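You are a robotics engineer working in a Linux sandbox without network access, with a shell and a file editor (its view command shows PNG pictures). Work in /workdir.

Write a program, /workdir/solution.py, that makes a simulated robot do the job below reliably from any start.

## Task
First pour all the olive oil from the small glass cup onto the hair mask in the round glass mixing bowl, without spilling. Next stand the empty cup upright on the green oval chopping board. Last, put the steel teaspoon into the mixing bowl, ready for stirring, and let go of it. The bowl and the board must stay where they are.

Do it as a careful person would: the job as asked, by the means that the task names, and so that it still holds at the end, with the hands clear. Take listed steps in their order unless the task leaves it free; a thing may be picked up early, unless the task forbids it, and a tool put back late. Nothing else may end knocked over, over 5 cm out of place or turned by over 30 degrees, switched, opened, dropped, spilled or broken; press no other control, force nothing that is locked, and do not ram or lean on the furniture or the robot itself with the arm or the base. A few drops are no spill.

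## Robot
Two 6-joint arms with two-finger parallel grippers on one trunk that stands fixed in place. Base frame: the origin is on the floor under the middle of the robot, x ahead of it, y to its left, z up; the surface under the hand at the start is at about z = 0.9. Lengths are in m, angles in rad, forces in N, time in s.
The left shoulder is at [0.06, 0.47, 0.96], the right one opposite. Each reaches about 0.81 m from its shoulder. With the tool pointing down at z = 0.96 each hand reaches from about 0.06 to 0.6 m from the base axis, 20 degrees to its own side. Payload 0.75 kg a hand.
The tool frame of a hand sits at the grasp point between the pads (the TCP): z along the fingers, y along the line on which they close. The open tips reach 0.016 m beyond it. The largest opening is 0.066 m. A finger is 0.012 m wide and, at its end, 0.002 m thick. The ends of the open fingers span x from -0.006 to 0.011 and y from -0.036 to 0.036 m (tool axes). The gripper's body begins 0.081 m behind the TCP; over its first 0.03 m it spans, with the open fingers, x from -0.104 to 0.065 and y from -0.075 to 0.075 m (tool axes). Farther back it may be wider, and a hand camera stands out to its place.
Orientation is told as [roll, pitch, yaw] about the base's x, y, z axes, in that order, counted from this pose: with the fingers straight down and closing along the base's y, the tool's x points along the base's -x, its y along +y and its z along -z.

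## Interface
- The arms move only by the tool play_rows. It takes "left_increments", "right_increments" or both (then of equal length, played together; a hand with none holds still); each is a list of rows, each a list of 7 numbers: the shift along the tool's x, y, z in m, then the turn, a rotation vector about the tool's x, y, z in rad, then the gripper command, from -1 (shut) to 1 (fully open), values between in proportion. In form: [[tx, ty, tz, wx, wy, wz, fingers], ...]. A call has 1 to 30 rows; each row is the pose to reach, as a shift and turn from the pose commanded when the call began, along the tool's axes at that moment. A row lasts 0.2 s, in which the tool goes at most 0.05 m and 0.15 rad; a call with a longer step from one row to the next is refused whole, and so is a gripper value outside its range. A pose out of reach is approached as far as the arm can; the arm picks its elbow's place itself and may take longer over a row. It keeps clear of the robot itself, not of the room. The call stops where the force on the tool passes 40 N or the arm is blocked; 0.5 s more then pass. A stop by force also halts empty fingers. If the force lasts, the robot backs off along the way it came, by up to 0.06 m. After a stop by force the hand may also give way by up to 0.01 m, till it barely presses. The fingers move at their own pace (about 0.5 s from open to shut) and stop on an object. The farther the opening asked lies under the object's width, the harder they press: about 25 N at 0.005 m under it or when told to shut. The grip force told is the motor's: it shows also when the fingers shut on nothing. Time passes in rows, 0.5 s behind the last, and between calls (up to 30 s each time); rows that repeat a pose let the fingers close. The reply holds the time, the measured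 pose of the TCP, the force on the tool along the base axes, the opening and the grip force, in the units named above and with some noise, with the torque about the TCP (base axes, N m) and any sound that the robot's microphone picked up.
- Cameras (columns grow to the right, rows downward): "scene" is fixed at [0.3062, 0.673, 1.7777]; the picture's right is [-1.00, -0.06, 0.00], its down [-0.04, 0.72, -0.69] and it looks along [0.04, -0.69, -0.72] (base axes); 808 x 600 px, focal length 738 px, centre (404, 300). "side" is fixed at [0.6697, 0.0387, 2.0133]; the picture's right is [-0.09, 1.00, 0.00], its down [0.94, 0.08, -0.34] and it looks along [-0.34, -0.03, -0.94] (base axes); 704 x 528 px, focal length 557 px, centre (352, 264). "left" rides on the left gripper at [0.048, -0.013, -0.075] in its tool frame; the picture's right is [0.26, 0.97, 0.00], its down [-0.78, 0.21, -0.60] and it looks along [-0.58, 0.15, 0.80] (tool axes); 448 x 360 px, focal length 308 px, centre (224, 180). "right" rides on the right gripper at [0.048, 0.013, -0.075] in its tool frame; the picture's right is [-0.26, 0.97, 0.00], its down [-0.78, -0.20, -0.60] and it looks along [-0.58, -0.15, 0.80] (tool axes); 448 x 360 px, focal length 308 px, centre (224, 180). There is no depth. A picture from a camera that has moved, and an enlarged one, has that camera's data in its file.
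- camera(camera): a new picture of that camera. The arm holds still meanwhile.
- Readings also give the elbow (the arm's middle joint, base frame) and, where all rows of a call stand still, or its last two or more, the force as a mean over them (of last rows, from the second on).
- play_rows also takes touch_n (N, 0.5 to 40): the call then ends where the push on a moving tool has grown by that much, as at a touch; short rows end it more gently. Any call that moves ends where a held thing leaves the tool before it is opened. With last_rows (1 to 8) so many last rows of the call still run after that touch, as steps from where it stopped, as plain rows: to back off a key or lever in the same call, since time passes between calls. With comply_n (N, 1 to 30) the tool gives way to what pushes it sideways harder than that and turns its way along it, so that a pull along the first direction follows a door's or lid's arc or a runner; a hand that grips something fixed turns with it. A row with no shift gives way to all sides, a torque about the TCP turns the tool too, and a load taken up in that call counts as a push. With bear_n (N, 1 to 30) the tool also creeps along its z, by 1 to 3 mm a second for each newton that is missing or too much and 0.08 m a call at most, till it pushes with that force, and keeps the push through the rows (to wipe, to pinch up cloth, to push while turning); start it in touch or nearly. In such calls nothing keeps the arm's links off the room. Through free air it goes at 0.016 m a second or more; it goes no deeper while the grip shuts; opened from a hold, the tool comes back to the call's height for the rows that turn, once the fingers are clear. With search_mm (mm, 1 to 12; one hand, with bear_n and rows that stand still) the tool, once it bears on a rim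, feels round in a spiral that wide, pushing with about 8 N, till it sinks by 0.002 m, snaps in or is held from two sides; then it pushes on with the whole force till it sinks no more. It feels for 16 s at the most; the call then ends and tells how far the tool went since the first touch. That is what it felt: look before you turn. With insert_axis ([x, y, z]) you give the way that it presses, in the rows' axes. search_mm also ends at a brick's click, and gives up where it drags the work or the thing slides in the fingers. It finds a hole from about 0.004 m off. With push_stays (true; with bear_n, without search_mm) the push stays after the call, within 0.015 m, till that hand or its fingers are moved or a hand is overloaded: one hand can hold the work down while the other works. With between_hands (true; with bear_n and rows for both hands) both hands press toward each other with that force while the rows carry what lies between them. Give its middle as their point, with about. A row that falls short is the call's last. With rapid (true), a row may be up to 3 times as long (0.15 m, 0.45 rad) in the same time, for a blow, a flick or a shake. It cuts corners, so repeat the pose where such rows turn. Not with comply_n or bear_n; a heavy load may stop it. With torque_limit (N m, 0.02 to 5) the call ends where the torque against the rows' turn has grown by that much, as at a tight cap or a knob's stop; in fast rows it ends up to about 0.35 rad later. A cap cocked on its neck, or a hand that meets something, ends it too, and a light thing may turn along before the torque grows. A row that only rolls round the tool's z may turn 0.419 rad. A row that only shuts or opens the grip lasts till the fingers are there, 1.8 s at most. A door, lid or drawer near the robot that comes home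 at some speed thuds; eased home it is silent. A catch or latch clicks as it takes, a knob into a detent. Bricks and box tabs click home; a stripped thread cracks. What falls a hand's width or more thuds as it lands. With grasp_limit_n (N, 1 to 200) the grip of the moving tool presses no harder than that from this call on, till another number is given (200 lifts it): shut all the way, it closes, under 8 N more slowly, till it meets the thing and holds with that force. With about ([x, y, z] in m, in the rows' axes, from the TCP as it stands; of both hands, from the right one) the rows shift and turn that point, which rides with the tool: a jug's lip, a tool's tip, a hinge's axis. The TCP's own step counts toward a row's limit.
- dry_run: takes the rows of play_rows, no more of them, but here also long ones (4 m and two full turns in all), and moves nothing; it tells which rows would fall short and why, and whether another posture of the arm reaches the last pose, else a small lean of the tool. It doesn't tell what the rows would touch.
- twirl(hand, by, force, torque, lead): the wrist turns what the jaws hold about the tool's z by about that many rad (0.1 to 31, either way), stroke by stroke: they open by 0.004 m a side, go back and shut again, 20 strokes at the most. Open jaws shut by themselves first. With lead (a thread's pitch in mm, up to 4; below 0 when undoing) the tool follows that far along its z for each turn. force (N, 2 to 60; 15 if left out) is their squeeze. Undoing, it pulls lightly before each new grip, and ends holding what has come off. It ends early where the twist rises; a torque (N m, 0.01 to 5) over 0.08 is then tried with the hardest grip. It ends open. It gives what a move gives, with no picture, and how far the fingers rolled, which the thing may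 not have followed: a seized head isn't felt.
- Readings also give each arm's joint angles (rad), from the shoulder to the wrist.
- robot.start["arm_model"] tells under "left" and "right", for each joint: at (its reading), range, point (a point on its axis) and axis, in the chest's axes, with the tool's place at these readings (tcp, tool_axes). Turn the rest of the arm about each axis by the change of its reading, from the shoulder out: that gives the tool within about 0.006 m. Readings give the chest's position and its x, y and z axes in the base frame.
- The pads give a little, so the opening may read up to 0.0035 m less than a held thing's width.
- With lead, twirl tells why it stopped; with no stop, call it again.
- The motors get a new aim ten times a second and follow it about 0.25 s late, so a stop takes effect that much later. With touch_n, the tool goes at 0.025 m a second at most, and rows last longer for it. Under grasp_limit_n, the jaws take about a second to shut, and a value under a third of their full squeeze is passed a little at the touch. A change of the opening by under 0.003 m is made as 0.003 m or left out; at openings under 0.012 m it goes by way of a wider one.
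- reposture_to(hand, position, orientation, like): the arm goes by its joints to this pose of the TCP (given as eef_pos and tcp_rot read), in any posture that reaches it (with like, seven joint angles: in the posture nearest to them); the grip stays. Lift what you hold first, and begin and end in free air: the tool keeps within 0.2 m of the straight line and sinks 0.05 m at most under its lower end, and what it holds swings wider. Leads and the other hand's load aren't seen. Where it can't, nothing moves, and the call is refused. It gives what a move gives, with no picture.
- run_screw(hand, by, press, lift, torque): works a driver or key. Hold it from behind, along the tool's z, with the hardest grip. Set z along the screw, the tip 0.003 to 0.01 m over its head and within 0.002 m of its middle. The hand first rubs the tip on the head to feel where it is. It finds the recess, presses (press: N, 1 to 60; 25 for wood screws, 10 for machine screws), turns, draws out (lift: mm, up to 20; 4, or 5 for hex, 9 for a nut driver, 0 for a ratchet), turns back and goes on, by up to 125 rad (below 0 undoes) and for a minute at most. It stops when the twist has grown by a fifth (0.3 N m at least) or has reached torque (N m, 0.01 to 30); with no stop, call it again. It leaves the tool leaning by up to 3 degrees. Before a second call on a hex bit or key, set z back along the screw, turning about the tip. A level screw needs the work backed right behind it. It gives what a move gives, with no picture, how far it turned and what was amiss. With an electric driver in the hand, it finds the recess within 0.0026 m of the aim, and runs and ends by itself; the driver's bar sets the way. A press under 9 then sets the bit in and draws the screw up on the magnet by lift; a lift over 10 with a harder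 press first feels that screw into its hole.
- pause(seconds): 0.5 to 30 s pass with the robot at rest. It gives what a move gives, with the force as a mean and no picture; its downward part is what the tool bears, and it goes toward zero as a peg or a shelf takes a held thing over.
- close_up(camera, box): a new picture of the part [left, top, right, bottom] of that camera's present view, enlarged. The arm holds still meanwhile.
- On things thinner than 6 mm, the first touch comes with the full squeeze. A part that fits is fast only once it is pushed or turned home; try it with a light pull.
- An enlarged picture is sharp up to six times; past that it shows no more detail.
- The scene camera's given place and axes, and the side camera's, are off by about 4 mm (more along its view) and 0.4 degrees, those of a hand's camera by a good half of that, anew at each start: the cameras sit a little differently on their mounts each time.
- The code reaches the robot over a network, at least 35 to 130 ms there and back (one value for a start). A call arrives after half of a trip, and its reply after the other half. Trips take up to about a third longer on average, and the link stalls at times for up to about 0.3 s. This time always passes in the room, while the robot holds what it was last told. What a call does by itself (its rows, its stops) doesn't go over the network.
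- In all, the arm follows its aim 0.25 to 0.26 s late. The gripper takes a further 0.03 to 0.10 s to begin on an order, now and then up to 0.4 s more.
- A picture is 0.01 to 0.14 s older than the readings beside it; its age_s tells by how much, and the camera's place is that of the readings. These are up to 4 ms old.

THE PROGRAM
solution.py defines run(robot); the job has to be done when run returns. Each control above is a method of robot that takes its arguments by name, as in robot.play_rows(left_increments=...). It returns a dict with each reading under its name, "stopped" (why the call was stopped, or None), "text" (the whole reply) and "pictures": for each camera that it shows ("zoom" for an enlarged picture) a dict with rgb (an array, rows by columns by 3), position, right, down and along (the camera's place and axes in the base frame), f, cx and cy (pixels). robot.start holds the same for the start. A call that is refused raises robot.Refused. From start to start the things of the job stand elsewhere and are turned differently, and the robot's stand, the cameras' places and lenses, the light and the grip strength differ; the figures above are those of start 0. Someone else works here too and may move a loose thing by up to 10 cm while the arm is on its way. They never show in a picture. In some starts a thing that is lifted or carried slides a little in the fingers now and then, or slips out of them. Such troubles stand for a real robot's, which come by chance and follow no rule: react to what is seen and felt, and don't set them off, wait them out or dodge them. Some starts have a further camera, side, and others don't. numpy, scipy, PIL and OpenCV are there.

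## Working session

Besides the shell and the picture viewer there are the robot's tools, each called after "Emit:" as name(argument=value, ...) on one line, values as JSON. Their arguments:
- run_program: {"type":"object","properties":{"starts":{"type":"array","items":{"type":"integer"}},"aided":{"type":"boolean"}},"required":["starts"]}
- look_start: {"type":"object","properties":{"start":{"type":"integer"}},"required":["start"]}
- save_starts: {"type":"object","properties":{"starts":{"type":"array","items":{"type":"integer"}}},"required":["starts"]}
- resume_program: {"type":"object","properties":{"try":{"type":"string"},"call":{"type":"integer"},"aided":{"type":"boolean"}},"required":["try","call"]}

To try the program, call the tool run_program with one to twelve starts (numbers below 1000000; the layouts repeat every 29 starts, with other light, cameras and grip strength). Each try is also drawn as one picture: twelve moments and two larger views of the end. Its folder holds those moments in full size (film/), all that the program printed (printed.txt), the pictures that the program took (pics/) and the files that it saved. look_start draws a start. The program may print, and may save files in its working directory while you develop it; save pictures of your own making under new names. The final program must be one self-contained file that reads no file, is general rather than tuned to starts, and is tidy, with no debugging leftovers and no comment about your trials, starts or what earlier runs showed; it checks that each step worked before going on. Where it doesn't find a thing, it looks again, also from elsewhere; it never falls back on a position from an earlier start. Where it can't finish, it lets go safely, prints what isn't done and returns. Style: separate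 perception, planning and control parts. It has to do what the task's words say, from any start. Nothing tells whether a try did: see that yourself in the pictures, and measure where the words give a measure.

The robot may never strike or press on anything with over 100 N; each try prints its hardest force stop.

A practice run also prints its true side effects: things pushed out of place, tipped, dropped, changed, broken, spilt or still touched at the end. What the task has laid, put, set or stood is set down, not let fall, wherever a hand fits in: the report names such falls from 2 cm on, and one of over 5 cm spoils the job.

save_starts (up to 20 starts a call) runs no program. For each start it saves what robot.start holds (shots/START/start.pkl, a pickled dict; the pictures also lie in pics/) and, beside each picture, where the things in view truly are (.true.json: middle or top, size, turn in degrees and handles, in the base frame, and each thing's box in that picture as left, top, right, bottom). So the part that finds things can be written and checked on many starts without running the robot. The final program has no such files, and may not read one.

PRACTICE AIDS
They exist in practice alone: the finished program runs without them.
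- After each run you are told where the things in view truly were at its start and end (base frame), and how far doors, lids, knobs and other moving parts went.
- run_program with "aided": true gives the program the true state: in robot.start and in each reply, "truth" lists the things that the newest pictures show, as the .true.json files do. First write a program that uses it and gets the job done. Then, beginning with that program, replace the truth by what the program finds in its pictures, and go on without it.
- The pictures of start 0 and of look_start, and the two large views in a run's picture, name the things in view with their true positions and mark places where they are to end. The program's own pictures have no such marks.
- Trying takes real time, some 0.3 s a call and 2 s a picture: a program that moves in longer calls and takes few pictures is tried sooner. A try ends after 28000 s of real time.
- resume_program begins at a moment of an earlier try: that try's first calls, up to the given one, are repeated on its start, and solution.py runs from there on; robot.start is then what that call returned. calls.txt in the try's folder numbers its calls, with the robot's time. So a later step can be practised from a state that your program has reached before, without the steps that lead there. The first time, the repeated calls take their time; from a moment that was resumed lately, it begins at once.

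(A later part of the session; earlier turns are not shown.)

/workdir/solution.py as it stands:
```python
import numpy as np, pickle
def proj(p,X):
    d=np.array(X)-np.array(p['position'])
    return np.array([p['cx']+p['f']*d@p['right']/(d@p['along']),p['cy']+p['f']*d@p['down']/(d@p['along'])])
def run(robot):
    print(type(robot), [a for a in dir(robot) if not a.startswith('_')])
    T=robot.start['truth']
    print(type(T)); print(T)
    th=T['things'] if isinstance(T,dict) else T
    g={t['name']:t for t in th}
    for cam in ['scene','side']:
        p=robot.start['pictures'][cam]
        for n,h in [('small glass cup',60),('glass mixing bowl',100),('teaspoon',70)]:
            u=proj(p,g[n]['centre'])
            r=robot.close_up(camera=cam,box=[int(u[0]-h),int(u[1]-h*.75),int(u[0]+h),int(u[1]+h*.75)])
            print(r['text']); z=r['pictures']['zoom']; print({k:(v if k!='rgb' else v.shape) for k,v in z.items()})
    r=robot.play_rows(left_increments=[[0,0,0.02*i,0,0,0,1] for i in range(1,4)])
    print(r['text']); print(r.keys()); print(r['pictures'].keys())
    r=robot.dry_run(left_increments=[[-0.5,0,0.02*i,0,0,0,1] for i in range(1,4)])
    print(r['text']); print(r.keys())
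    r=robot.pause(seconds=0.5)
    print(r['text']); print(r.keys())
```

Emit:
run_program(starts=[3], aided=true)

```text
start 3: the program ran to its end; ended at 3 s after 9 calls; force stops 0; side effects: none; picture: runs/003_start3/film.png
truly, at the start (base frame, m): small glass cup middle [0.477, 0.103, 0.925], turned -108.0 degrees; glass mixing bowl middle [0.47, -0.05, 0.936], turned -90.0 degrees; green chopping board top [0.485, 0.29, 0.905], turned 0.0 degrees; teaspoon middle [0.482, -0.218, 0.907], turned -73.0 degrees; probe thermometer middle [0.525, -0.59, 0.907], turned -90.0 degrees; oval chopping board middle [0.47, 0.288, 0.902], turned 0.0 degrees; piece of avocado middle [0.571, 0.566, 0.917], turned -150.0 degrees; piece of avocado middle [0.565, 0.613, 0.915], turned -70.0 degrees; inner ring knob middle [0.621, -0.394, 0.958], turned to 0.0 degrees (shut 0.0, open 150.0); side plate middle [0.6, 0.59, 0.91], turned -90.0 degrees; piece of avocado middle [0.605, 0.595, 0.917], turned -15.0 degrees; piece of avocado middle [0.622, 0.555, 0.917], turned 60.0 degrees; outer ring knob middle [0.591, -0.692, 0.958], turned to 0.0 degrees (shut 0.0, open 150.0); piece of avocado middle [0.614, 0.633, 0.919], turned 140.0 degrees; piece of avocado middle [0.646, 0.585, 0.917], turned -80.0 degrees
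truly, at the end (base frame, m): small glass cup middle [0.477, 0.103, 0.925], turned -108.0 degrees; glass mixing bowl middle [0.47, -0.05, 0.936], turned -90.0 degrees; green chopping board top [0.485, 0.29, 0.905], turned 0.0 degrees; teaspoon middle [0.482, -0.218, 0.907], turned -73.0 degrees; oval chopping board middle [0.47, 0.288, 0.902], turned 0.0 degrees; piece of avocado middle [0.571, 0.566, 0.917], turned -150.0 degrees; probe thermometer middle [0.525, -0.59, 0.907], turned -90.0 degrees; piece of avocado middle [0.565, 0.613, 0.915], turned -70.0 degrees; side plate middle [0.6, 0.59, 0.91], turned -90.0 degrees; piece of avocado middle [0.605, 0.595, 0.917], turned -15.0 degrees; piece of avocado middle [0.622, 0.555, 0.917], turned 60.0 degrees; inner ring knob middle [0.621, -0.394, 0.958], turned to 0.0 degrees (shut 0.0, open 150.0); piece of avocado middle [0.614, 0.633, 0.919], turned 140.0 degrees; piece of avocado middle [0.646, 0.585, 0.917], turned -80.0 degrees; outer ring knob middle [0.591, -0.692, 0.958], turned to 0.0 degrees (shut 0.0, open 150.0); slice of banana middle [0.554, 0.784, 0.915], turned 63.0 degrees
truly, parts that move: inner ring knob turns from 0 (shut) to 150 (open) degrees: 0 at the start, 0 to 0 on the way, 0 at the end; outer ring knob turns from 0 (shut) to 150 (open) degrees: 0 at the start, 0 to 0 on the way, 0 at the end
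h: 0.0659
left_gripper_force: 0.1
left_joint angles: [-0.007, -0.363, 0.0, 1.819, 0.0, 1.707, -0.009]
left_elbow: [0.0089, 0.47, 1.2619]
right_eef_pos: [0.3007, -0.47, 1.1583]
right_tcp_rot: [0.002, 0.005, 0.002]
right_contact_force: [-1.5, -0.7, -1.6]
right_torque: [0.06, 0.11, 0.03]
right_grip_width: 0.0659
right_gripper_force: 0.1
right_joint angles: [0.0, -0.335, 0.0, 1.583, 0.002, 1.901, -0.002]
right_elbow: [0.017, -0.4699, 1.2629]
left joints allow a turn about the tool's z of: [2.967, -2.967]
chest position: [-0.0002, 0.0, 0.9599]
chest axes: [[1.0, 0.0, 0.0], [0.0, 1.0, 0.0], [0.0, 0.0, 1.0]]
dict_keys(['stopped', 'text', 't', 'left_eef_pos', 'left_tcp_rot', 'left_contact_force', 'left_torque', 'left_grip_width', 'left_gripper_force', 'left_joint angles', 'left_elbow', 'right_eef_pos', 'right_tcp_rot', 'right_contact_force', 'right_torque', 'right_grip_width', 'right_gripper_force', 'right_joint angles', 'right_elbow', "left joints allow a turn about the tool's z of", 'chest position', 'chest axes', 'truth', 'pictures'])
dict_keys([])
left hand would fall short: row 1, 2, 3 (row 1: the arm is stretched; short by 0.231 m and 0.0 rad; no clear posture reaches the last pose from here)
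dict_keys(['stopped', 'text', 'left hand would fall short', 'truth', 'pictures'])
t: 3.1
left_eef_pos: [0.303, 0.4717, 1.0956]
left_tcp_rot: [0.0, 0.019, 0.0]
left_contact_force: [10.8, -0.5, 8.4]
left_mean force: [11.17, -0.4, 8.72]
left_torque: [0.0, 0.41, 0.02]
left_grip_width: 0.0659
left_gripper_force: 0.0
left_joint angles: [-0.007, -0.365, 0.0, 1.822, 0.0, 1.703, -0.009]
left_elbow: [0.0089, 0.47, 1.2619]
right_eef_pos: [0.3008, -0.47, 1.1583]
right_tcp_rot: [0.002, 0.005, 0.002]
right_contact_force: [-1.5, -0.4, -1.2]
right_mean force: [-1.44, -0.22, -1.3]
right_torque: [0.02, 0.14, -0.01]
right_grip_width: 0.0659
right_gripper_force: 0.1
right_joint angles: [0.0, -0.335, 0.0, 1.583, 0.002, 1.901, -0.002]
right_elbow: [0.017, -0.4699, 1.2629]
chest position: [-0.0002, 0.0, 0.9599]
chest axes: [[1.0, 0.0, 0.0], [0.0, 1.0, 0.0], [0.0, 0.0, 1.0]]
dict_keys(['stopped', 'text', 't', 'left_eef_pos', 'left_tcp_rot', 'left_contact_force', 'left_mean force', 'left_torque', 'left_grip_width', 'left_gripper_force', 'left_joint angles', 'left_elbow', 'right_eef_pos', 'right_tcp_rot', 'right_contact_force', 'right_mean force', 'right_torque', 'right_grip_width', 'right_gripper_force', 'right_joint angles', 'right_elbow', 'chest position', 'chest axes', 'truth', 'pictures'])
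```

```bash
cd /workdir; ls -R runs/003_start3; cat runs/003_start3/calls.txt | cut -c1-300; head -c 600 runs/003_start3/printed.txt; echo; grep -n "position" runs/003_start3/printed.txt | grep -v chest | cut -c1-400; cat > dev/tile.py <<'E'
import sys,cv2,numpy as np
out=sys.argv[1]; cols=int(sys.argv[2]); w=int(sys.argv[3])
ims=[]
for f in sys.argv[4:]:
    im=cv2.imread(f); h=int(w*0.78)
    s=min(w/im.shape[1],h/im.shape[0]); im=cv2.resize(im,None,fx=s,fy=s,interpolation=cv2.INTER_AREA if s<1 else cv2.INTER_CUBIC)
    c=np.zeros((h,w,3),np.uint8); c[:im.shape[0],:im.shape[1]]=im[:h,:w]
    p=f.split('/'); cv2.putText(c,(p[1][:16] if len(p)>2 else '')+' '+p[-1][:-4],(4,14),0,0.45,(0,0,255),1); ims.append(c)
while len(ims)%cols: ims.append(ims[0]*0)
cv2.imwrite(out,np.vstack([np.hstack(ims[i:i+cols]) for i in range(0,len(ims),cols)]))
E
python3 dev/tile.py dev/t.png 3 620 runs/003_start3/pics/*zoom*.png
```

```text
runs/003_start3:
calls.txt
film
film.png
pics
printed.txt
solution.py

runs/003_start3/film:
00_0s.png
01_0s.png
02_0s.png
03_0s.png
04_0s.png
05_0s.png
06_3s.png
07_3s.png
08_3s.png
09_3s.png
10_3s.png
11_3s.png

runs/003_start3/pics:
000_left.json
000_left.png
000_right.json
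000_right.png
000_scene.json
000_scene.png
000_side.json
000_side.png
001_zoom.json
001_zoom.png
002_zoom.json
002_zoom.png
003_zoom.json
003_zoom.png
004_zoom.json
004_zoom.png
005_zoom.json
005_zoom.png
006_zoom.json
006_zoom.png
1 0.1 s close_up
2 0.2 s close_up
3 0.3 s close_up
4 0.4 s close_up
5 0.6 s close_up
6 0.7 s close_up
7 1.9 s play_rows
8 2.0 s dry_run
9 3.1 s pause
<class '__main__.Robot'> ['Refused', 'start']
<class 'list'>
[{'name': 'small glass cup', 'centre': [0.477, 0.103, 0.925], 'size': [0.079, 0.077, 0.051], 'yaw': -108.0, 'tilt': 0, 'foot_top_z': [0.9, 0.951]}, {'name': 'glass mixing bowl', 'centre': [0.47, -0.05, 0.936], 'size': [0.168, 0.166, 0.071], 'yaw': -90.0, 'tilt': 0, 'foot_top_z': [0.9, 0.971]}, {'name': 'green chopping board', 'top': [0.485, 0.29, 0.905], 'size': [0.18, 0.16], 'yaw': 0.0}, {'name': 'teaspoon', 'centre': [0.482, -0.218, 0.907], 'size': [0.14, 0.029, 0.014], 'yaw': -73.0, 'tilt': 0, 'foot_top_z': [0.9, 0.914], 'handles'
5:{'position': array([-0.1665, -0.5807,  1.5902]), 'right': array([ 0.6767, -0.7363,  0.    ]), 'down': array([-0.376 , -0.3455, -0.8598]), 'along': array([ 0.633 ,  0.5818, -0.5106]), 'f': 5319.5, 'cx': 724.0, 'cy': -133.3, 'age_s': 0.07, 'rgb': (600, 808, 3)}
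7:{'position': array([-0.1665, -0.5807,  1.5902]), 'right': array([ 0.6767, -0.7363,  0.    ]), 'down': array([-0.376 , -0.3455, -0.8598]), 'along': array([ 0.633 ,  0.5818, -0.5106]), 'f': 3191.7, 'cx': 284.0, 'cy': -124.0, 'age_s': 0.057, 'rgb': (600, 808, 3)}
9:{'position': array([-0.1665, -0.5807,  1.5902]), 'right': array([ 0.6767, -0.7363,  0.    ]), 'down': array([-0.376 , -0.3455, -0.8598]), 'along': array([ 0.633 ,  0.5818, -0.5106]), 'f': 4559.6, 'cx': -401.7, 'cy': -720.0, 'age_s': 0.033, 'rgb': (600, 808, 3)}
11:{'position': array([0.582 , 0.1248, 2.0354]), 'right': array([-0.4472,  0.8944,  0.    ]), 'down': array([ 0.8688,  0.4344, -0.2378]), 'along': array([-0.2127, -0.1063, -0.9713]), 'f': 4255.3, 'cx': 246.4, 'cy': -363.7, 'age_s': 0.083, 'rgb': (528, 704, 3)}
13:{'position': array([0.582 , 0.1248, 2.0354]), 'right': array([-0.4472,  0.8944,  0.    ]), 'down': array([ 0.8688,  0.4344, -0.2378]), 'along': array([-0.2127, -0.1063, -0.9713]), 'f': 2553.2, 'cx': 598.4, 'cy': 63.4, 'age_s': 0.069, 'rgb': (528, 704, 3)}
15:{'position': array([0.582 , 0.1248, 2.0354]), 'right': array([-0.4472,  0.8944,  0.    ]), 'down': array([ 0.8688,  0.4344, -0.2378]), 'along': array([-0.2127, -0.1063, -0.9713]), 'f': 3647.4, 'cx': 1181.7, 'cy': 165.9, 'age_s': 0.046, 'rgb': (528, 704, 3)}
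```

View /workdir/dev/t.png

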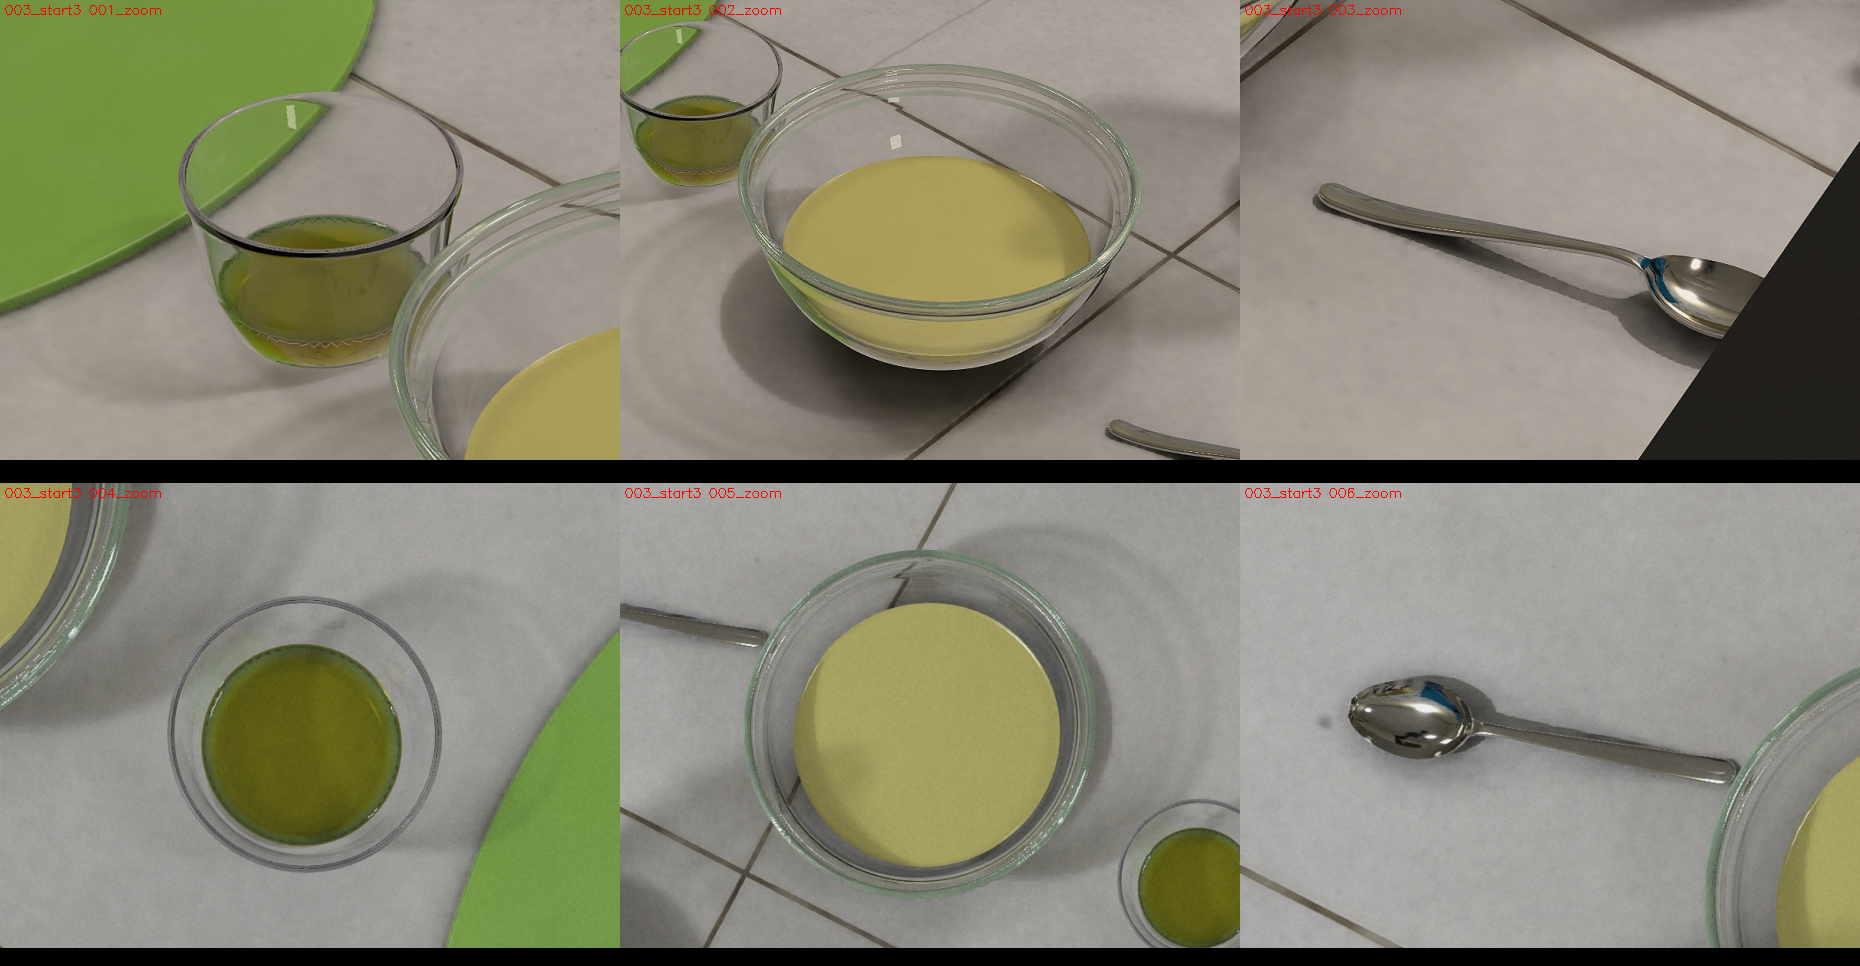

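```bash
cd /workdir; cat > dev/base.py <<'E'
import numpy as np
import cv2
from scipy.spatial.transform import Rotation as Rot
from scipy.optimize import least_squares

UP = np.array([0.0, 0.0, 1.0])
DOWN_AXES = np.diag([-1.0, 1.0, -1.0])


def unit(v):
    v = np.asarray(v, float)
    return v / np.linalg.norm(v)


def heading(a):
    return np.array([np.cos(a), np.sin(a), 0.0])


def turn(v):
    return Rot.from_rotvec(v).as_matrix()


def rotvec(R):
    return Rot.from_matrix(R).as_rotvec()


def pose(R, p):
    T = np.eye(4)
    T[:3, :3], T[:3, 3] = R, p
    return T


def shifted(T, d):
    return pose(T[:3, :3], T[:3, 3] + d)


def apply(T, pts):
    return np.asarray(pts) @ T[:3, :3].T + T[:3, 3]


def blend(A, B, s):
    return pose(turn(s * rotvec(B[:3, :3] @ A[:3, :3].T)) @ A[:3, :3], A[:3, 3] + s * (B[:3, 3] - A[:3, 3]))


def gap(A, B):
    return np.linalg.norm(A[:3, 3] - B[:3, 3]), np.linalg.norm(rotvec(A[:3, :3].T @ B[:3, :3]))


class Kin:
    def __init__(self, model, chest):
        pts = np.array(model["point"]) + chest
        self.shoulder = pts[1]
        self.upper = np.linalg.norm(pts[3] - pts[1])
        self.fore = np.linalg.norm(pts[5] - pts[3])
        self.hand = np.linalg.norm(np.array(model["tcp"]) + chest - pts[5])

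    def solve(self, T):
        """stretch, waist, upper elevation, fore elevation, roll, bend, twist"""
        T = np.asarray(T)
        w = T[..., :3, 3] - self.hand * T[..., :3, 2] - self.shoulder
        r = np.hypot(w[..., 0], w[..., 1]); d = np.hypot(r, w[..., 2])
        psi = np.arctan2(w[..., 1], w[..., 0])
        al = np.arctan2(w[..., 2], r) + np.arccos(np.clip((self.upper**2 + d*d - self.fore**2) / (2*self.upper*d), -1, 1))
        be = np.arctan2(w[..., 2] - self.upper*np.sin(al), r - self.upper*np.cos(al))
        fx = np.stack([np.cos(psi)*np.cos(be), np.sin(psi)*np.cos(be), np.sin(be)], -1)
        fy = np.stack([-np.sin(psi), np.cos(psi), 0*psi], -1)
        fz = np.cross(fx, fy)
        dot = lambda a, b: (a*b).sum(-1)
        tx, ty, tz = T[..., :3, 0], T[..., :3, 1], T[..., :3, 2]
        bend = np.arccos(np.clip(dot(fx, tz), -1, 1))
        roll = np.arctan2(dot(fy, tz), -dot(fz, tz))
        twist = np.arctan2(dot(fx, ty), -dot(fx, tx))
        return np.stack([d, psi, al, be, roll, bend, twist], -1)


class Arm:
    def __init__(self, robot, side):
        self.robot, self.side = robot, side
        self.kin = Kin(robot.start["arm_model"][side], np.array(robot.start["chest position"]))
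        self.last = robot.start
        self.cmd = self.read()
        self.grip = 1.0

    def read(self):
        R = Rot.from_euler("xyz", self.last[self.side + "_tcp_rot"]).as_matrix() @ DOWN_AXES
        return pose(R, self.last[self.side + "_eef_pos"])

    def width(self):
        return self.last[self.side + "_grip_width"]

    def follow(self, poses, grips=None, **opt):
        grips = [self.grip] * len(poses) if grips is None else grips
        for i in range(0, len(poses), 30):
            back = np.linalg.inv(self.cmd)
            rows = []
            for T, g in zip(poses[i:i+30], grips[i:i+30]):
                D = back @ T
                rows.append([*map(float, D[:3, 3]), *map(float, rotvec(D[:3, :3])), float(g)])
            self.last = self.robot.play_rows(**{self.side + "_increments": rows}, **opt)
            self.grip = rows[-1][6]
            if self.last["stopped"]:
                self.cmd = self.read()
                return self.last["stopped"]
            self.cmd = poses[i:i+30][-1]
        return None

    def line(self, A, B, speed=0.15, rate=0.5):
        d, a = gap(A, B)
        n = max(1, int(np.ceil(max(d / speed, a / rate) * 1.5 / 0.2)))
        s = np.arange(1, n + 1) / n
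        return [blend(A, B, k) for k in s * s * (3 - 2 * s)]

    def move(self, T, speed=0.15, rate=0.5, **opt):
        return self.follow(self.line(self.cmd, T, speed, rate), **opt)

    def settle(self, T, tol=0.002, n=3):
        for _ in range(n):
            M = self.read()
            d, a = gap(M, T)
            if d < tol and a < 0.025:
                break
            self.move(pose(T[:3, :3] @ M[:3, :3].T @ self.cmd[:3, :3], self.cmd[:3, 3] + T[:3, 3] - M[:3, 3]))

    def fingers(self, width, rows=3, **opt):
        g = float(np.clip(2 * width / 0.066 - 1, -1, 1))
        return self.follow([self.cmd] * rows, [g] * rows, **opt)


def cup_grasp(foot, azim, tilt, slope=0.2, depth=0.008, radius=0.036):
    h = heading(azim); u = np.cross(UP, h)
    n = np.cos(slope) * u - np.sin(slope) * UP
    w = np.sin(slope) * u + np.cos(slope) * UP
    z = -np.cos(tilt) * w + np.sin(tilt) * h
    return pose(np.column_stack([np.cross(n, z), n, z]), foot + radius * u + (0.051 - depth) * UP)
E
cat > dev/reach.py <<'E'
import pickle,json
exec(open('dev/base.py').read())
np.set_printoptions(precision=3,suppress=True,linewidth=200)
d=pickle.load(open('shots/0/start.pkl','rb'))
K=Kin(d['arm_model']['left'],np.array(d['chest position']))
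print(K.solve(pose(DOWN_AXES,[.3,.47,1.158])),K.upper,K.fore,K.hand)
box=np.array([[x,y,z] for x in np.linspace(-.104,.065,8) for y in np.linspace(-.075,.075,7) for z in (-.081,-.111)])
for s in [0,12,15,8,23,16]:
    g={t['name']:t for t in json.load(open(f'shots/{s}/pics/000_scene.true.json'))['things']}
    c=np.array(g['small glass cup']['centre']);c[2]=.9;b=np.array(g['glass mixing bowl']['centre']);b[2]=.9
    for a in [25,35,45]:
        az=np.arctan2(*(c-K.shoulder)[1::-1]); G=cup_grasp(c,az,np.radians(a))
        print(s,a,'grasp',K.solve(G))
        inhand=np.linalg.inv(pose(turn(az*UP),c))@G
        for dy in [0,.3,.6]:
            az2=np.arctan2(*(b-K.shoulder)[1::-1])+dy
            out=[]
            for th in np.radians([30,60,90,105]):
                R=turn(az2*UP)@turn([th,0,0]); lip=b+UP*.11-0.02*unit((b-K.shoulder)*[1,1,0])
                C=pose(R,lip-R@[0,-.039,.051]); T=C@inhand; q=K.solve(T); out.append([q[0],q[4],q[5],apply(T,box)[:,2].min()])
            print('    ',dy,np.array(out).T.ravel())
E
python3 dev/reach.py | head -48
```

```text
[0.465 0.    1.717 0.323 0.    1.894 0.   ] 0.3058238872292352 0.2999420944115713 0.1997049073007471
0 25 grasp [ 0.48  -0.735  0.991 -0.324 -0.329  0.862  0.282]
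     0 [0.613 0.611 0.605 0.601 0.283 0.833 1.359 1.62  1.534 1.513 1.47  1.462 1.06  1.045 1.021 1.001]
     0.3 [0.613 0.643 0.66  0.663 0.422 0.943 1.429 1.659 1.643 1.736 1.76  1.746 1.06  1.045 1.021 1.001]
     0.6 [0.622 0.677 0.713 0.721 0.522 0.999 1.478 1.709 1.781 1.962 2.026 2.011 1.06  1.045 1.021 1.001]
0 35 grasp [ 0.445 -0.732  1.063 -0.426 -0.463  0.604  0.411]
     0 [0.579 0.577 0.572 0.568 0.281 0.874 1.419 1.669 1.062 1.123 1.226 1.291 1.044 1.034 1.017 1.   ]
     0.3 [0.579 0.608 0.626 0.629 0.484 0.948 1.408 1.624 1.2   1.566 1.593 1.58  1.044 1.034 1.017 1.   ]
     0.6 [0.59  0.645 0.681 0.69  0.609 1.04  1.469 1.674 1.441 1.807 1.87  1.858 1.044 1.034 1.017 1.   ]
0 45 grasp [ 0.413 -0.732  1.109 -0.533 -0.784  0.367  0.725]
     0 [0.546 0.545 0.54  0.537 0.292 0.968 1.52  1.758 0.725 0.838 1.015 1.112 1.027 1.022 1.014 1.   ]
     0.3 [0.545 0.573 0.591 0.595 0.61  1.03  1.419 1.614 0.894 1.202 1.379 1.411 1.027 1.022 1.014 1.   ]
     0.6 [0.559 0.611 0.647 0.656 0.759 1.079 1.458 1.639 1.171 1.645 1.707 1.698 1.027 1.022 1.014 1.   ]
12 25 grasp [ 0.576 -0.508  0.596 -0.037 -0.261  1.128  0.15 ]
     0 [0.562 0.56  0.553 0.549 0.303 0.885 1.405 1.642 1.201 1.29  1.432 1.515 1.06  1.045 1.021 1.001]
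     0.3 [0.562 0.591 0.608 0.61  0.435 0.929 1.44  1.668 1.33  1.639 1.79  1.774 1.06  1.045 1.021 1.001]
     0.6 [0.57  0.625 0.66  0.668 0.512 1.013 1.492 1.721 1.517 1.993 2.05  2.034 1.06  1.045 1.021 1.001]
12 35 grasp [ 0.542 -0.507  0.726 -0.201 -0.336  0.801  0.233]
     0 [0.527 0.526 0.52  0.516 0.312 0.954 1.477 1.705 0.895 1.03  1.236 1.346 1.044 1.034 1.017 1.   ]
     0.3 [0.528 0.556 0.574 0.577 0.526 0.985 1.407 1.615 1.05  1.369 1.573 1.628 1.044 1.034 1.017 1.   ]
     0.6 [0.539 0.593 0.628 0.637 0.638 1.013 1.481 1.684 1.278 1.735 1.898 1.884 1.044 1.034 1.017 1.   ]
12 45 grasp [ 0.51  -0.509  0.803 -0.335 -0.493  0.509  0.389]
     0 [0.495 0.493 0.488 0.484 0.335 1.076 1.594 1.806 0.603 0.784 1.043 1.175 1.027 1.022 1.014 1.   ]
     0.3 [0.494 0.522 0.539 0.543 0.679 1.096 1.462 1.644 0.797 1.139 1.38  1.461 1.027 1.022 1.014 1.   ]
     0.6 [0.507 0.56  0.595 0.604 0.811 1.084 1.438 1.634 1.08  1.494 1.715 1.733 1.027 1.022 1.014 1.   ]
15 25 grasp [ 0.566 -0.586  0.649 -0.082 -0.268  1.086  0.165]
     0 [0.649 0.647 0.642 0.638 0.284 0.829 1.352 1.604 1.51  1.49  1.457 1.437 1.06  1.045 1.021 1.001]
     0.3 [0.649 0.679 0.697 0.7   0.42  0.937 1.424 1.655 1.62  1.715 1.742 1.729 1.06  1.045 1.021 1.001]
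     0.6 [0.658 0.714 0.75  0.759 0.519 0.992 1.47  1.702 1.758 1.943 2.011 1.997 1.06  1.045 1.021 1.001]
15 35 grasp [ 0.532 -0.585  0.766 -0.231 -0.348  0.772  0.251]
     0 [0.615 0.613 0.608 0.605 0.253 0.79  1.31  1.58  1.329 1.309 1.275 1.254 1.044 1.034 1.017 1.   ]
     0.3 [0.615 0.644 0.662 0.666 0.451 0.944 1.403 1.621 1.445 1.544 1.573 1.562 1.044 1.034 1.017 1.   ]
     0.6 [0.626 0.681 0.718 0.727 0.601 1.034 1.462 1.669 1.605 1.787 1.853 1.842 1.044 1.034 1.017 1.   ]
15 45 grasp [ 0.5   -0.587  0.838 -0.361 -0.519  0.488  0.42 ]
     0 [0.582 0.582 0.577 0.574 0.257 0.868 1.432 1.691 0.864 0.918 1.011 1.071 1.027 1.022 1.014 1.   ]
     0.3 [0.581 0.61  0.628 0.632 0.552 0.948 1.378 1.581 1.011 1.363 1.396 1.386 1.027 1.022 1.014 1.   ]
     0.6 [0.595 0.647 0.683 0.693 0.713 1.074 1.453 1.634 1.303 1.624 1.689 1.681 1.027 1.022 1.014 1.   ]
8 25 grasp [ 0.531 -0.537  0.805 -0.201 -0.292  0.974  0.215]
     0 [0.642 0.64  0.634 0.631 0.284 0.83  1.353 1.604 1.515 1.494 1.46  1.441 1.06  1.045 1.021 1.001]
     0.3 [0.642 0.672 0.689 0.692 0.421 0.938 1.425 1.655 1.624 1.719 1.746 1.732 1.06  1.045 1.021 1.001]
     0.6 [0.65  0.706 0.743 0.751 0.519 0.993 1.472 1.703 1.762 1.947 2.013 2.    1.06  1.045 1.021 1.001]
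8 35 grasp [ 0.497 -0.536  0.895 -0.323 -0.393  0.69   0.315]
     0 [0.608 0.606 0.601 0.597 0.253 0.79  1.349 1.616 1.334 1.314 1.249 1.261 1.044 1.034 1.017 1.   ]
     0.3 [0.608 0.637 0.655 0.658 0.451 0.944 1.404 1.621 1.45  1.548 1.577 1.565 1.044 1.034 1.017 1.   ]
     0.6 [0.619 0.674 0.71  0.719 0.602 1.035 1.463 1.67  1.61  1.791 1.856 1.845 1.044 1.034 1.017 1.   ]
8 45 grasp [ 0.465 -0.537  0.953 -0.44  -0.619  0.427  0.536]
     0 [0.575 0.574 0.57  0.566 0.265 0.891 1.453 1.708 0.829 0.897 1.01  1.079 1.027 1.022 1.014 1.   ]
     0.3 [0.574 0.602 0.621 0.625 0.565 0.97  1.379 1.581 0.981 1.304 1.4   1.39  1.027 1.022 1.014 1.   ]
```

```bash
cd /workdir; cat > dev/logger.py <<'E'

import pickle
np.set_printoptions(precision=4, suppress=True, linewidth=200)
class Logged:
    def __init__(self, robot):
        self._r = robot; self.start = robot.start; self.Refused = robot.Refused; self.log = []
        self._add("start", {}, robot.start)
    def _add(self, name, kw, r):
        e = {k: v for k, v in r.items() if k not in ("pictures", "text")}
        e["pictures"] = {c: {k: v for k, v in p.items() if k != "rgb"} for c, p in r["pictures"].items()}
        e["call"], e["kw"], e["text"] = name, kw, r["text"]
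        self.log.append(e)
        pickle.dump(self.log, open("log.pkl", "wb"))
    def __getattr__(self, name):
        def f(**kw):
            r = getattr(self._r, name)(**kw); self._add(name, kw, r); return r
        return f
def truth(r, name):
    for t in r.get("truth", []):
        if t["name"] == name: return t
def zoom_at(robot, cam, X, half):
    p = robot.start["pictures"][cam]; d = np.array(X) - p["position"]; z = d @ p["along"]
    u, v, h = p["cx"] + p["f"] * d @ p["right"] / z, p["cy"] + p["f"] * d @ p["down"] / z, half * p["f"] / z
    H, W = p["rgb"].shape[:2]
    return robot.close_up(camera=cam, box=[int(max(0, u - h)), int(max(0, v - h * .75)), int(min(W, u + h)), int(min(H, v + h * .75))])
E
cat > dev/exp1.py <<'E'
def run(robot):
    robot = Logged(robot)
    L = Arm(robot, "left")
    def rep(tag):
        M = L.read(); r = L.last
        print(tag, len(robot.log) - 1, "t", r["t"], "err", M[:3, 3] - L.cmd[:3, 3], np.degrees(rotvec(M[:3, :3] @ L.cmd[:3, :3].T)).round(1), "F", r["left_contact_force"], "w", L.width(), r["left_gripper_force"], r["stopped"], "cup", {k: v for k, v in (truth(r, "small glass cup") or {}).items() if k not in ("name", "size")})
    c = np.array(truth(robot.start, "small glass cup")["centre"]); c[2] = .9
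    b = np.array(truth(robot.start, "glass mixing bowl")["centre"]); b[2] = .9
    board = np.array(truth(robot.start, "green chopping board")["top"])
    az = np.arctan2(*(c - L.kin.shoulder)[1::-1])
    G = cup_grasp(c, az, np.radians(35))
    L.grip = 0.3
    for back, up in [(0.10, 0.06), (0.08, 0.02), (0.04, 0.01), (0.0, 0.0)]:
        T = shifted(G, -back * G[:3, 2] + up * UP)
        L.move(T, speed=0.15 if back > .05 else 0.05); rep("move"); L.settle(T); print("  resid", L.read()[:3, 3] - T[:3, 3]); rep("settled")
        robot.camera(camera="left")
    zoom_at(robot, "scene", c + UP * .04, .09); zoom_at(robot, "side", c + UP * .04, .09)
    L.fingers(0, 5); rep("closed")
    robot.camera(camera="left"); zoom_at(robot, "scene", c + UP * .04, .09)
    inhand = np.linalg.inv(pose(turn(az * UP), c)) @ L.read()
    L.move(shifted(L.cmd, UP * .11), speed=.08); rep("lifted")
    robot.camera(camera="left"); zoom_at(robot, "scene", c + UP * .15, .09)
    az2 = np.arctan2(*(b - L.kin.shoulder)[1::-1]) - 0.35
    def pour(th):
        R = turn(az2 * UP) @ turn([th, 0, 0])
        lip = b + UP * np.interp(th, [0, .7, 1.5], [.16, .135, .11]) + 0.02 * heading(az2 + np.pi / 2)
        return pose(R, lip - R @ [0, -.039, .051]) @ inhand
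    L.move(pour(0), speed=.1); rep("over")
    th0 = 0
    for th in np.radians([35, 55, 70, 85, 105]):
        L.follow([pour(t) for t in np.linspace(th0, th, 8)[1:]]); rep("tilt %.0f" % np.degrees(th)); th0 = th
        robot.camera(camera="left"); zoom_at(robot, "scene", b + UP * .09, .14)
    robot.pause(seconds=3); robot.camera(camera="left"); zoom_at(robot, "scene", b + UP * .09, .14)
    L.follow([pour(t) for t in np.linspace(th0, 0, 20)[1:]]); rep("back")
    az3 = np.arctan2(*(board - L.kin.shoulder)[1::-1]) - 0.4
    P = pose(turn(az3 * UP), board) @ inhand
    L.move(shifted(P, UP * .11)); L.move(shifted(P, UP * .02)); L.settle(shifted(P, UP * .02)); rep("above"); robot.camera(camera="left")
    L.move(shifted(L.cmd, -UP * .035), speed=.03, touch_n=3); rep("touch"); print(L.last["text"], L.read()[:3, 3] - P[:3, 3])
    L.fingers(0.03, 4); rep("open"); robot.camera(camera="left")
    L.move(shifted(L.cmd, -L.cmd[:3, 2] * .06 + UP * .02), speed=.06); rep("away"); robot.camera(camera="left")
E
cat dev/base.py dev/logger.py dev/exp1.py > solution.py
```

```text
(no output)
```

Emit:
run_program(starts=[5], aided=true)

```text
start 5: the program ran to its end; ended at 56 s after 52 calls; force stops 0; side effects: none; picture: runs/004_start5/film.png
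truly, at the start (base frame, m): small glass cup middle [0.43, 0.095, 0.925], turned 104.0 degrees; glass mixing bowl middle [0.446, -0.093, 0.936], turned 86.0 degrees; green chopping board top [0.485, 0.29, 0.905], turned 0.0 degrees; teaspoon middle [0.393, -0.262, 0.907], turned -144.0 degrees; probe thermometer middle [0.525, -0.59, 0.907], turned -90.0 degrees; oval chopping board middle [0.47, 0.288, 0.902], turned 0.0 degrees; piece of avocado middle [0.571, 0.566, 0.917], turned -150.0 degrees; inner ring knob middle [0.621, -0.394, 0.958], turned to 0.0 degrees (shut 0.0, open 150.0); piece of avocado middle [0.565, 0.613, 0.915], turned -70.0 degrees; side plate middle [0.6, 0.59, 0.91], turned -90.0 degrees; piece of avocado middle [0.605, 0.595, 0.917], turned -15.0 degrees; piece of avocado middle [0.622, 0.555, 0.917], turned 60.0 degrees; outer ring knob middle [0.591, -0.692, 0.958], turned to 0.0 degrees (shut 0.0, open 150.0); piece of avocado middle [0.614, 0.633, 0.919], turned 140.0 degrees; piece of avocado middle [0.646, 0.585, 0.917], turned -80.0 degrees
truly, at the end (base frame, m): small glass cup middle [0.493, 0.278, 0.93], turned 111.0 degrees; glass mixing bowl middle [0.445, -0.093, 0.936], turned 84.0 degrees; green chopping board top [0.485, 0.29, 0.905], turned 0.0 degrees; teaspoon middle [0.393, -0.262, 0.907], turned -144.0 degrees; oval chopping board middle [0.47, 0.288, 0.902], turned 0.0 degrees; piece of avocado middle [0.571, 0.566, 0.917], turned -150.0 degrees; piece of avocado middle [0.622, 0.555, 0.917], turned 60.0 degrees; side plate middle [0.6, 0.59, 0.91], turned -90.0 degrees; piece of avocado middle [0.605, 0.595, 0.917], turned -15.0 degrees; piece of avocado middle [0.565, 0.613, 0.915], turned -70.0 degrees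; piece of avocado middle [0.646, 0.585, 0.917], turned -80.0 degrees; piece of avocado middle [0.614, 0.633, 0.919], turned 140.0 degrees; probe thermometer middle [0.525, -0.59, 0.907], turned -90.0 degrees; inner ring knob middle [0.621, -0.394, 0.958], turned to 0.0 degrees (shut 0.0, open 150.0); blender base middle [0.888, 0.308, 0.979], turned -20.0 degrees; blender lid middle [0.825, 0.113, 0.922], turned -90.0 degrees
truly, parts that move: inner ring knob turns from 0 (shut) to 150 (open) degrees: 0 at the start, 0 to 0 on the way, 0 at the end; outer ring knob turns from 0 (shut) to 150 (open) degrees: 0 at the start, 0 to 0 on the way, 0 at the end; blender speed dial turns from 0 (shut) to 100 (open) degrees: 0 at the start, 0 to 0 on the way, 0 at the end
t': 73, 'foot_top_z': [0.97, 1.081]}
tilt 85 32 t 29.8 err [-0.0251  0.0603 -0.0125] [ 0.9  0.3 11.9] F [4.8, -12.6, 2.3] w 0.0038 21.3 None cup {'centre': [0.461, -0.037, 1.042], 'yaw': 106.0, 'tilt': 88, 'foot_top_z': [0.991, 1.094]}
tilt 105 35 t 31.9 err [-0.0242  0.0556 -0.0024] [-0.   0.3 12.1] F [2.6, -0.7, 4.7] w 0.0038 21.1 None cup {'centre': [0.444, -0.046, 1.061], 'yaw': 114.0, 'tilt': 108, 'foot_top_z': [1.004, 1.117]}
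back 41 t 40.3 err [-0.0321  0.0735 -0.0029] [ 0.6 -0.6 11.7] F [-4.0, 3.6, 1.4] w 0.0035 21.3 None cup {'centre': [0.474, -0.024, 1.018], 'yaw': 94.0, 'tilt': 11, 'foot_top_z': [0.983, 1.053]}
above 46 t 50.2 err [-0.0939  0.0831 -0.0103] [ 0.   1.  12.1] F [17.2, 0.4, 1.9] w 0.0029 20.5 None cup {'centre': [0.49, 0.281, 0.934], 'yaw': 109.0, 'tilt': 11, 'foot_top_z': [0.899, 0.969]}
touch 48 t 51.6 err [0. 0. 0.] [0. 0. 0.] F [2.6, -0.8, 0.2] w 0.0032 20.5 stopped in row 4 (left hand): the force on the tool changed by as much as was asked; the commanded pose now lies on the row's line, as far along as the tool got cup {'centre': [0.49, 0.28, 0.934], 'yaw': 110.0, 'tilt': 10, 'foot_top_z': [0.9, 0.968]}
t: 51.6
left_eef_pos: [0.5164, 0.3126, 0.9637]
left_tcp_rot: [-0.232, -0.597, -0.66]
left_contact_force: [2.6, -0.8, 0.2]
left_torque: [0.06, -0.04, 0.12]
left_grip_width: 0.0032
left_gripper_force: 20.5
left_joint angles: [0.134, 0.223, 0.0, 1.74, 0.661, 0.878, -0.953]
left_elbow: [0.1828, 0.4531, 1.2391]
right_eef_pos: [0.3003, -0.4698, 1.1575]
right_tcp_rot: [0.0, 0.009, 0.004]
right_contact_force: [1.2, 1.1, 0.2]
right_torque: [0.01, 0.0, 0.03]
right_grip_width: 0.0659
right_gripper_force: 0.0
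right_joint angles: [0.002, -0.337, 0.0, 1.587, 0.0, 1.901, -0.003]
right_elbow: [0.0169, -0.4702, 1.263]
left joints allow a turn about the tool's z of: [2.094, -4.014]
chest position: [-0.0001, 0.0001, 0.9599]
chest axes: [[1.0, 0.0, 0.0], [0.0, 1.0, 0.0], [0.0, 0.0, 1.0]]
stopped in row 4 (left hand): the force on the tool changed by as much as was asked; the commanded pose now lies on the row's line, as far along as the tool got [ 0.0041 -0.0018  0.0142]
open 49 t 53.2 err [-0.0002  0.     -0.0001] [ 0.  -0.2 -0.3] F [6.0, -0.6, 0.3] w 0.0301 0.1 None cup {'centre': [0.493, 0.278, 0.93], 'yaw': 111.0, 'tilt': 0, 'foot_top_z': [0.905, 0.956]}
away 51 t 55.8 err [-0.0026 -0.002  -0.0132] [ 0.2  1.2 -0.7] F [-0.1, -0.6, -9.6] w 0.0301 0.0 None cup {'centre': [0.493, 0.278, 0.93], 'yaw': 111.0, 'tilt': 0, 'foot_top_z': [0.905, 0.956]}
```

```bash
cd /workdir; ls runs/004_start5; head -18 runs/004_start5/printed.txt | cut -c1-260; python3 dev/tile.py dev/t.png 5 390 $(ls runs/004_start5/pics/*.png | grep -v 000_)
```

```text
calls.txt
film
film.png
log.pkl
pics
printed.txt
solution.py
move 1 t 4.0 err [-0.0029  0.0026 -0.0033] [1.1 0.3 0.3] F [-12.5, 8.6, -6.6] w 0.0429 0.0 None cup {'centre': [0.43, 0.095, 0.925], 'yaw': 104.0, 'tilt': 0, 'foot_top_z': [0.9, 0.951]}
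  resid [ 0.0013 -0.0002  0.0005]
settled 3 t 5.5 err [-0.0031  0.0001 -0.0026] [ 0.6  0.2 -0.5] F [-9.1, 5.4, -3.5] w 0.0429 0.1 None cup {'centre': [0.43, 0.095, 0.925], 'yaw': 104.0, 'tilt': 0, 'foot_top_z': [0.9, 0.951]}
move 5 t 7.0 err [0.001  0.0012 0.0044] [ 0.1 -0.4  0.3] F [3.5, -0.3, 6.7] w 0.0429 0.1 None cup {'centre': [0.43, 0.095, 0.925], 'yaw': 104.0, 'tilt': 0, 'foot_top_z': [0.9, 0.951]}
  resid [-0.0006 -0.0008  0.0004]
settled 6 t 7.8 err [0.0005 0.0004 0.0047] [ 0.5 -0.6  0.2] F [3.4, -0.6, 7.0] w 0.0429 0.0 None cup {'centre': [0.43, 0.095, 0.925], 'yaw': 104.0, 'tilt': 0, 'foot_top_z': [0.9, 0.951]}
move 8 t 9.8 err [0.0004 0.0017 0.0024] [ 0.5 -0.2 -0.1] F [-0.6, 3.9, 4.3] w 0.0429 0.0 None cup {'centre': [0.43, 0.095, 0.925], 'yaw': 104.0, 'tilt': 0, 'foot_top_z': [0.9, 0.951]}
  resid [ 0.0007 -0.0009  0.0012]
settled 9 t 10.6 err [0.001  0.0008 0.0036] [ 0.3 -0.4 -0.2] F [3.6, -0.7, 7.7] w 0.0429 0.0 None cup {'centre': [0.43, 0.095, 0.925], 'yaw': 104.0, 'tilt': 0, 'foot_top_z': [0.9, 0.951]}
move 11 t 12.7 err [-0.0021  0.0047 -0.0037] [ 0.7  0.4 -0.1] F [-12.6, 8.8, 1.2] w 0.0429 0.0 None cup {'centre': [0.43, 0.095, 0.925], 'yaw': 104.0, 'tilt': 0, 'foot_top_z': [0.9, 0.951]}
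  resid [0.0009 0.0002 0.0012]
settled 12 t 13.7 err [-0.0013  0.0049 -0.0025] [ 0.8  0.4 -0.2] F [-11.3, 8.9, -0.3] w 0.0429 0.0 None cup {'centre': [0.43, 0.095, 0.925], 'yaw': 104.0, 'tilt': 0, 'foot_top_z': [0.9, 0.951]}
closed 16 t 15.7 err [-0.0007  0.004  -0.0022] [ 0.7  0.1 -0.1] F [-11.3, 6.5, 0.0] w 0.0051 20.7 None cup {'centre': [0.426, 0.091, 0.926], 'yaw': 104.0, 'tilt': 1, 'foot_top_z': [0.9, 0.951]}
lifted 19 t 18.6 err [ 0.0015  0.0002 -0.0238] [ 2.1  1.8 -0.1] F [-0.1, 1.9, -9.9] w 0.0038 21.2 None cup {'centre': [0.432, 0.083, 1.004], 'yaw': 111.0, 'tilt': 6, 'foot_top_z': [0.973, 1.035]}
over 22 t 21.4 err [-0.0294  0.0756  0.0013] [ 0.  -0.9 12.6] F [-0.2, 0.6, 2.7] w 0.0038 20.9 None cup {'centre': [0.477, -0.021, 1.025], 'yaw': 95.0, 'tilt': 9, 'foot_top_z': [0.992, 1.058]}
tilt 35 23 t 23.3 err [-0.0276  0.069  -0.0289] [ 2.1  1.6 12.1] F [22.7, -26.7, 6.8] w 0.0038 21.1 None cup {'centre': [0.484, -0.021, 1.008], 'yaw': 94.0, 'tilt': 38, 'foot_top_z': [0.958, 1.058]}
tilt 55 26 t 25.5 err [-0.0273  0.0654 -0.0297] [ 2.3  1.2 12.2] F [16.5, -25.3, 3.7] w 0.0038 20.8 None cup {'centre': [0.479, -0.026, 1.017], 'yaw': 97.0, 'tilt': 58, 'foot_top_z': [0.962, 1.073]}
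tilt 70 29 t 27.6 err [-0.026   0.0602 -0.0263] [ 1.9  0.9 11.9] F [12.3, -22.4, 1.1] w 0.0038 21.1 None cup {'centre': [0.472, -0.033, 1.026], 'yaw': 101.0, 'tilt': 73, 'foot_top_z': [0.97, 1.081]}
```

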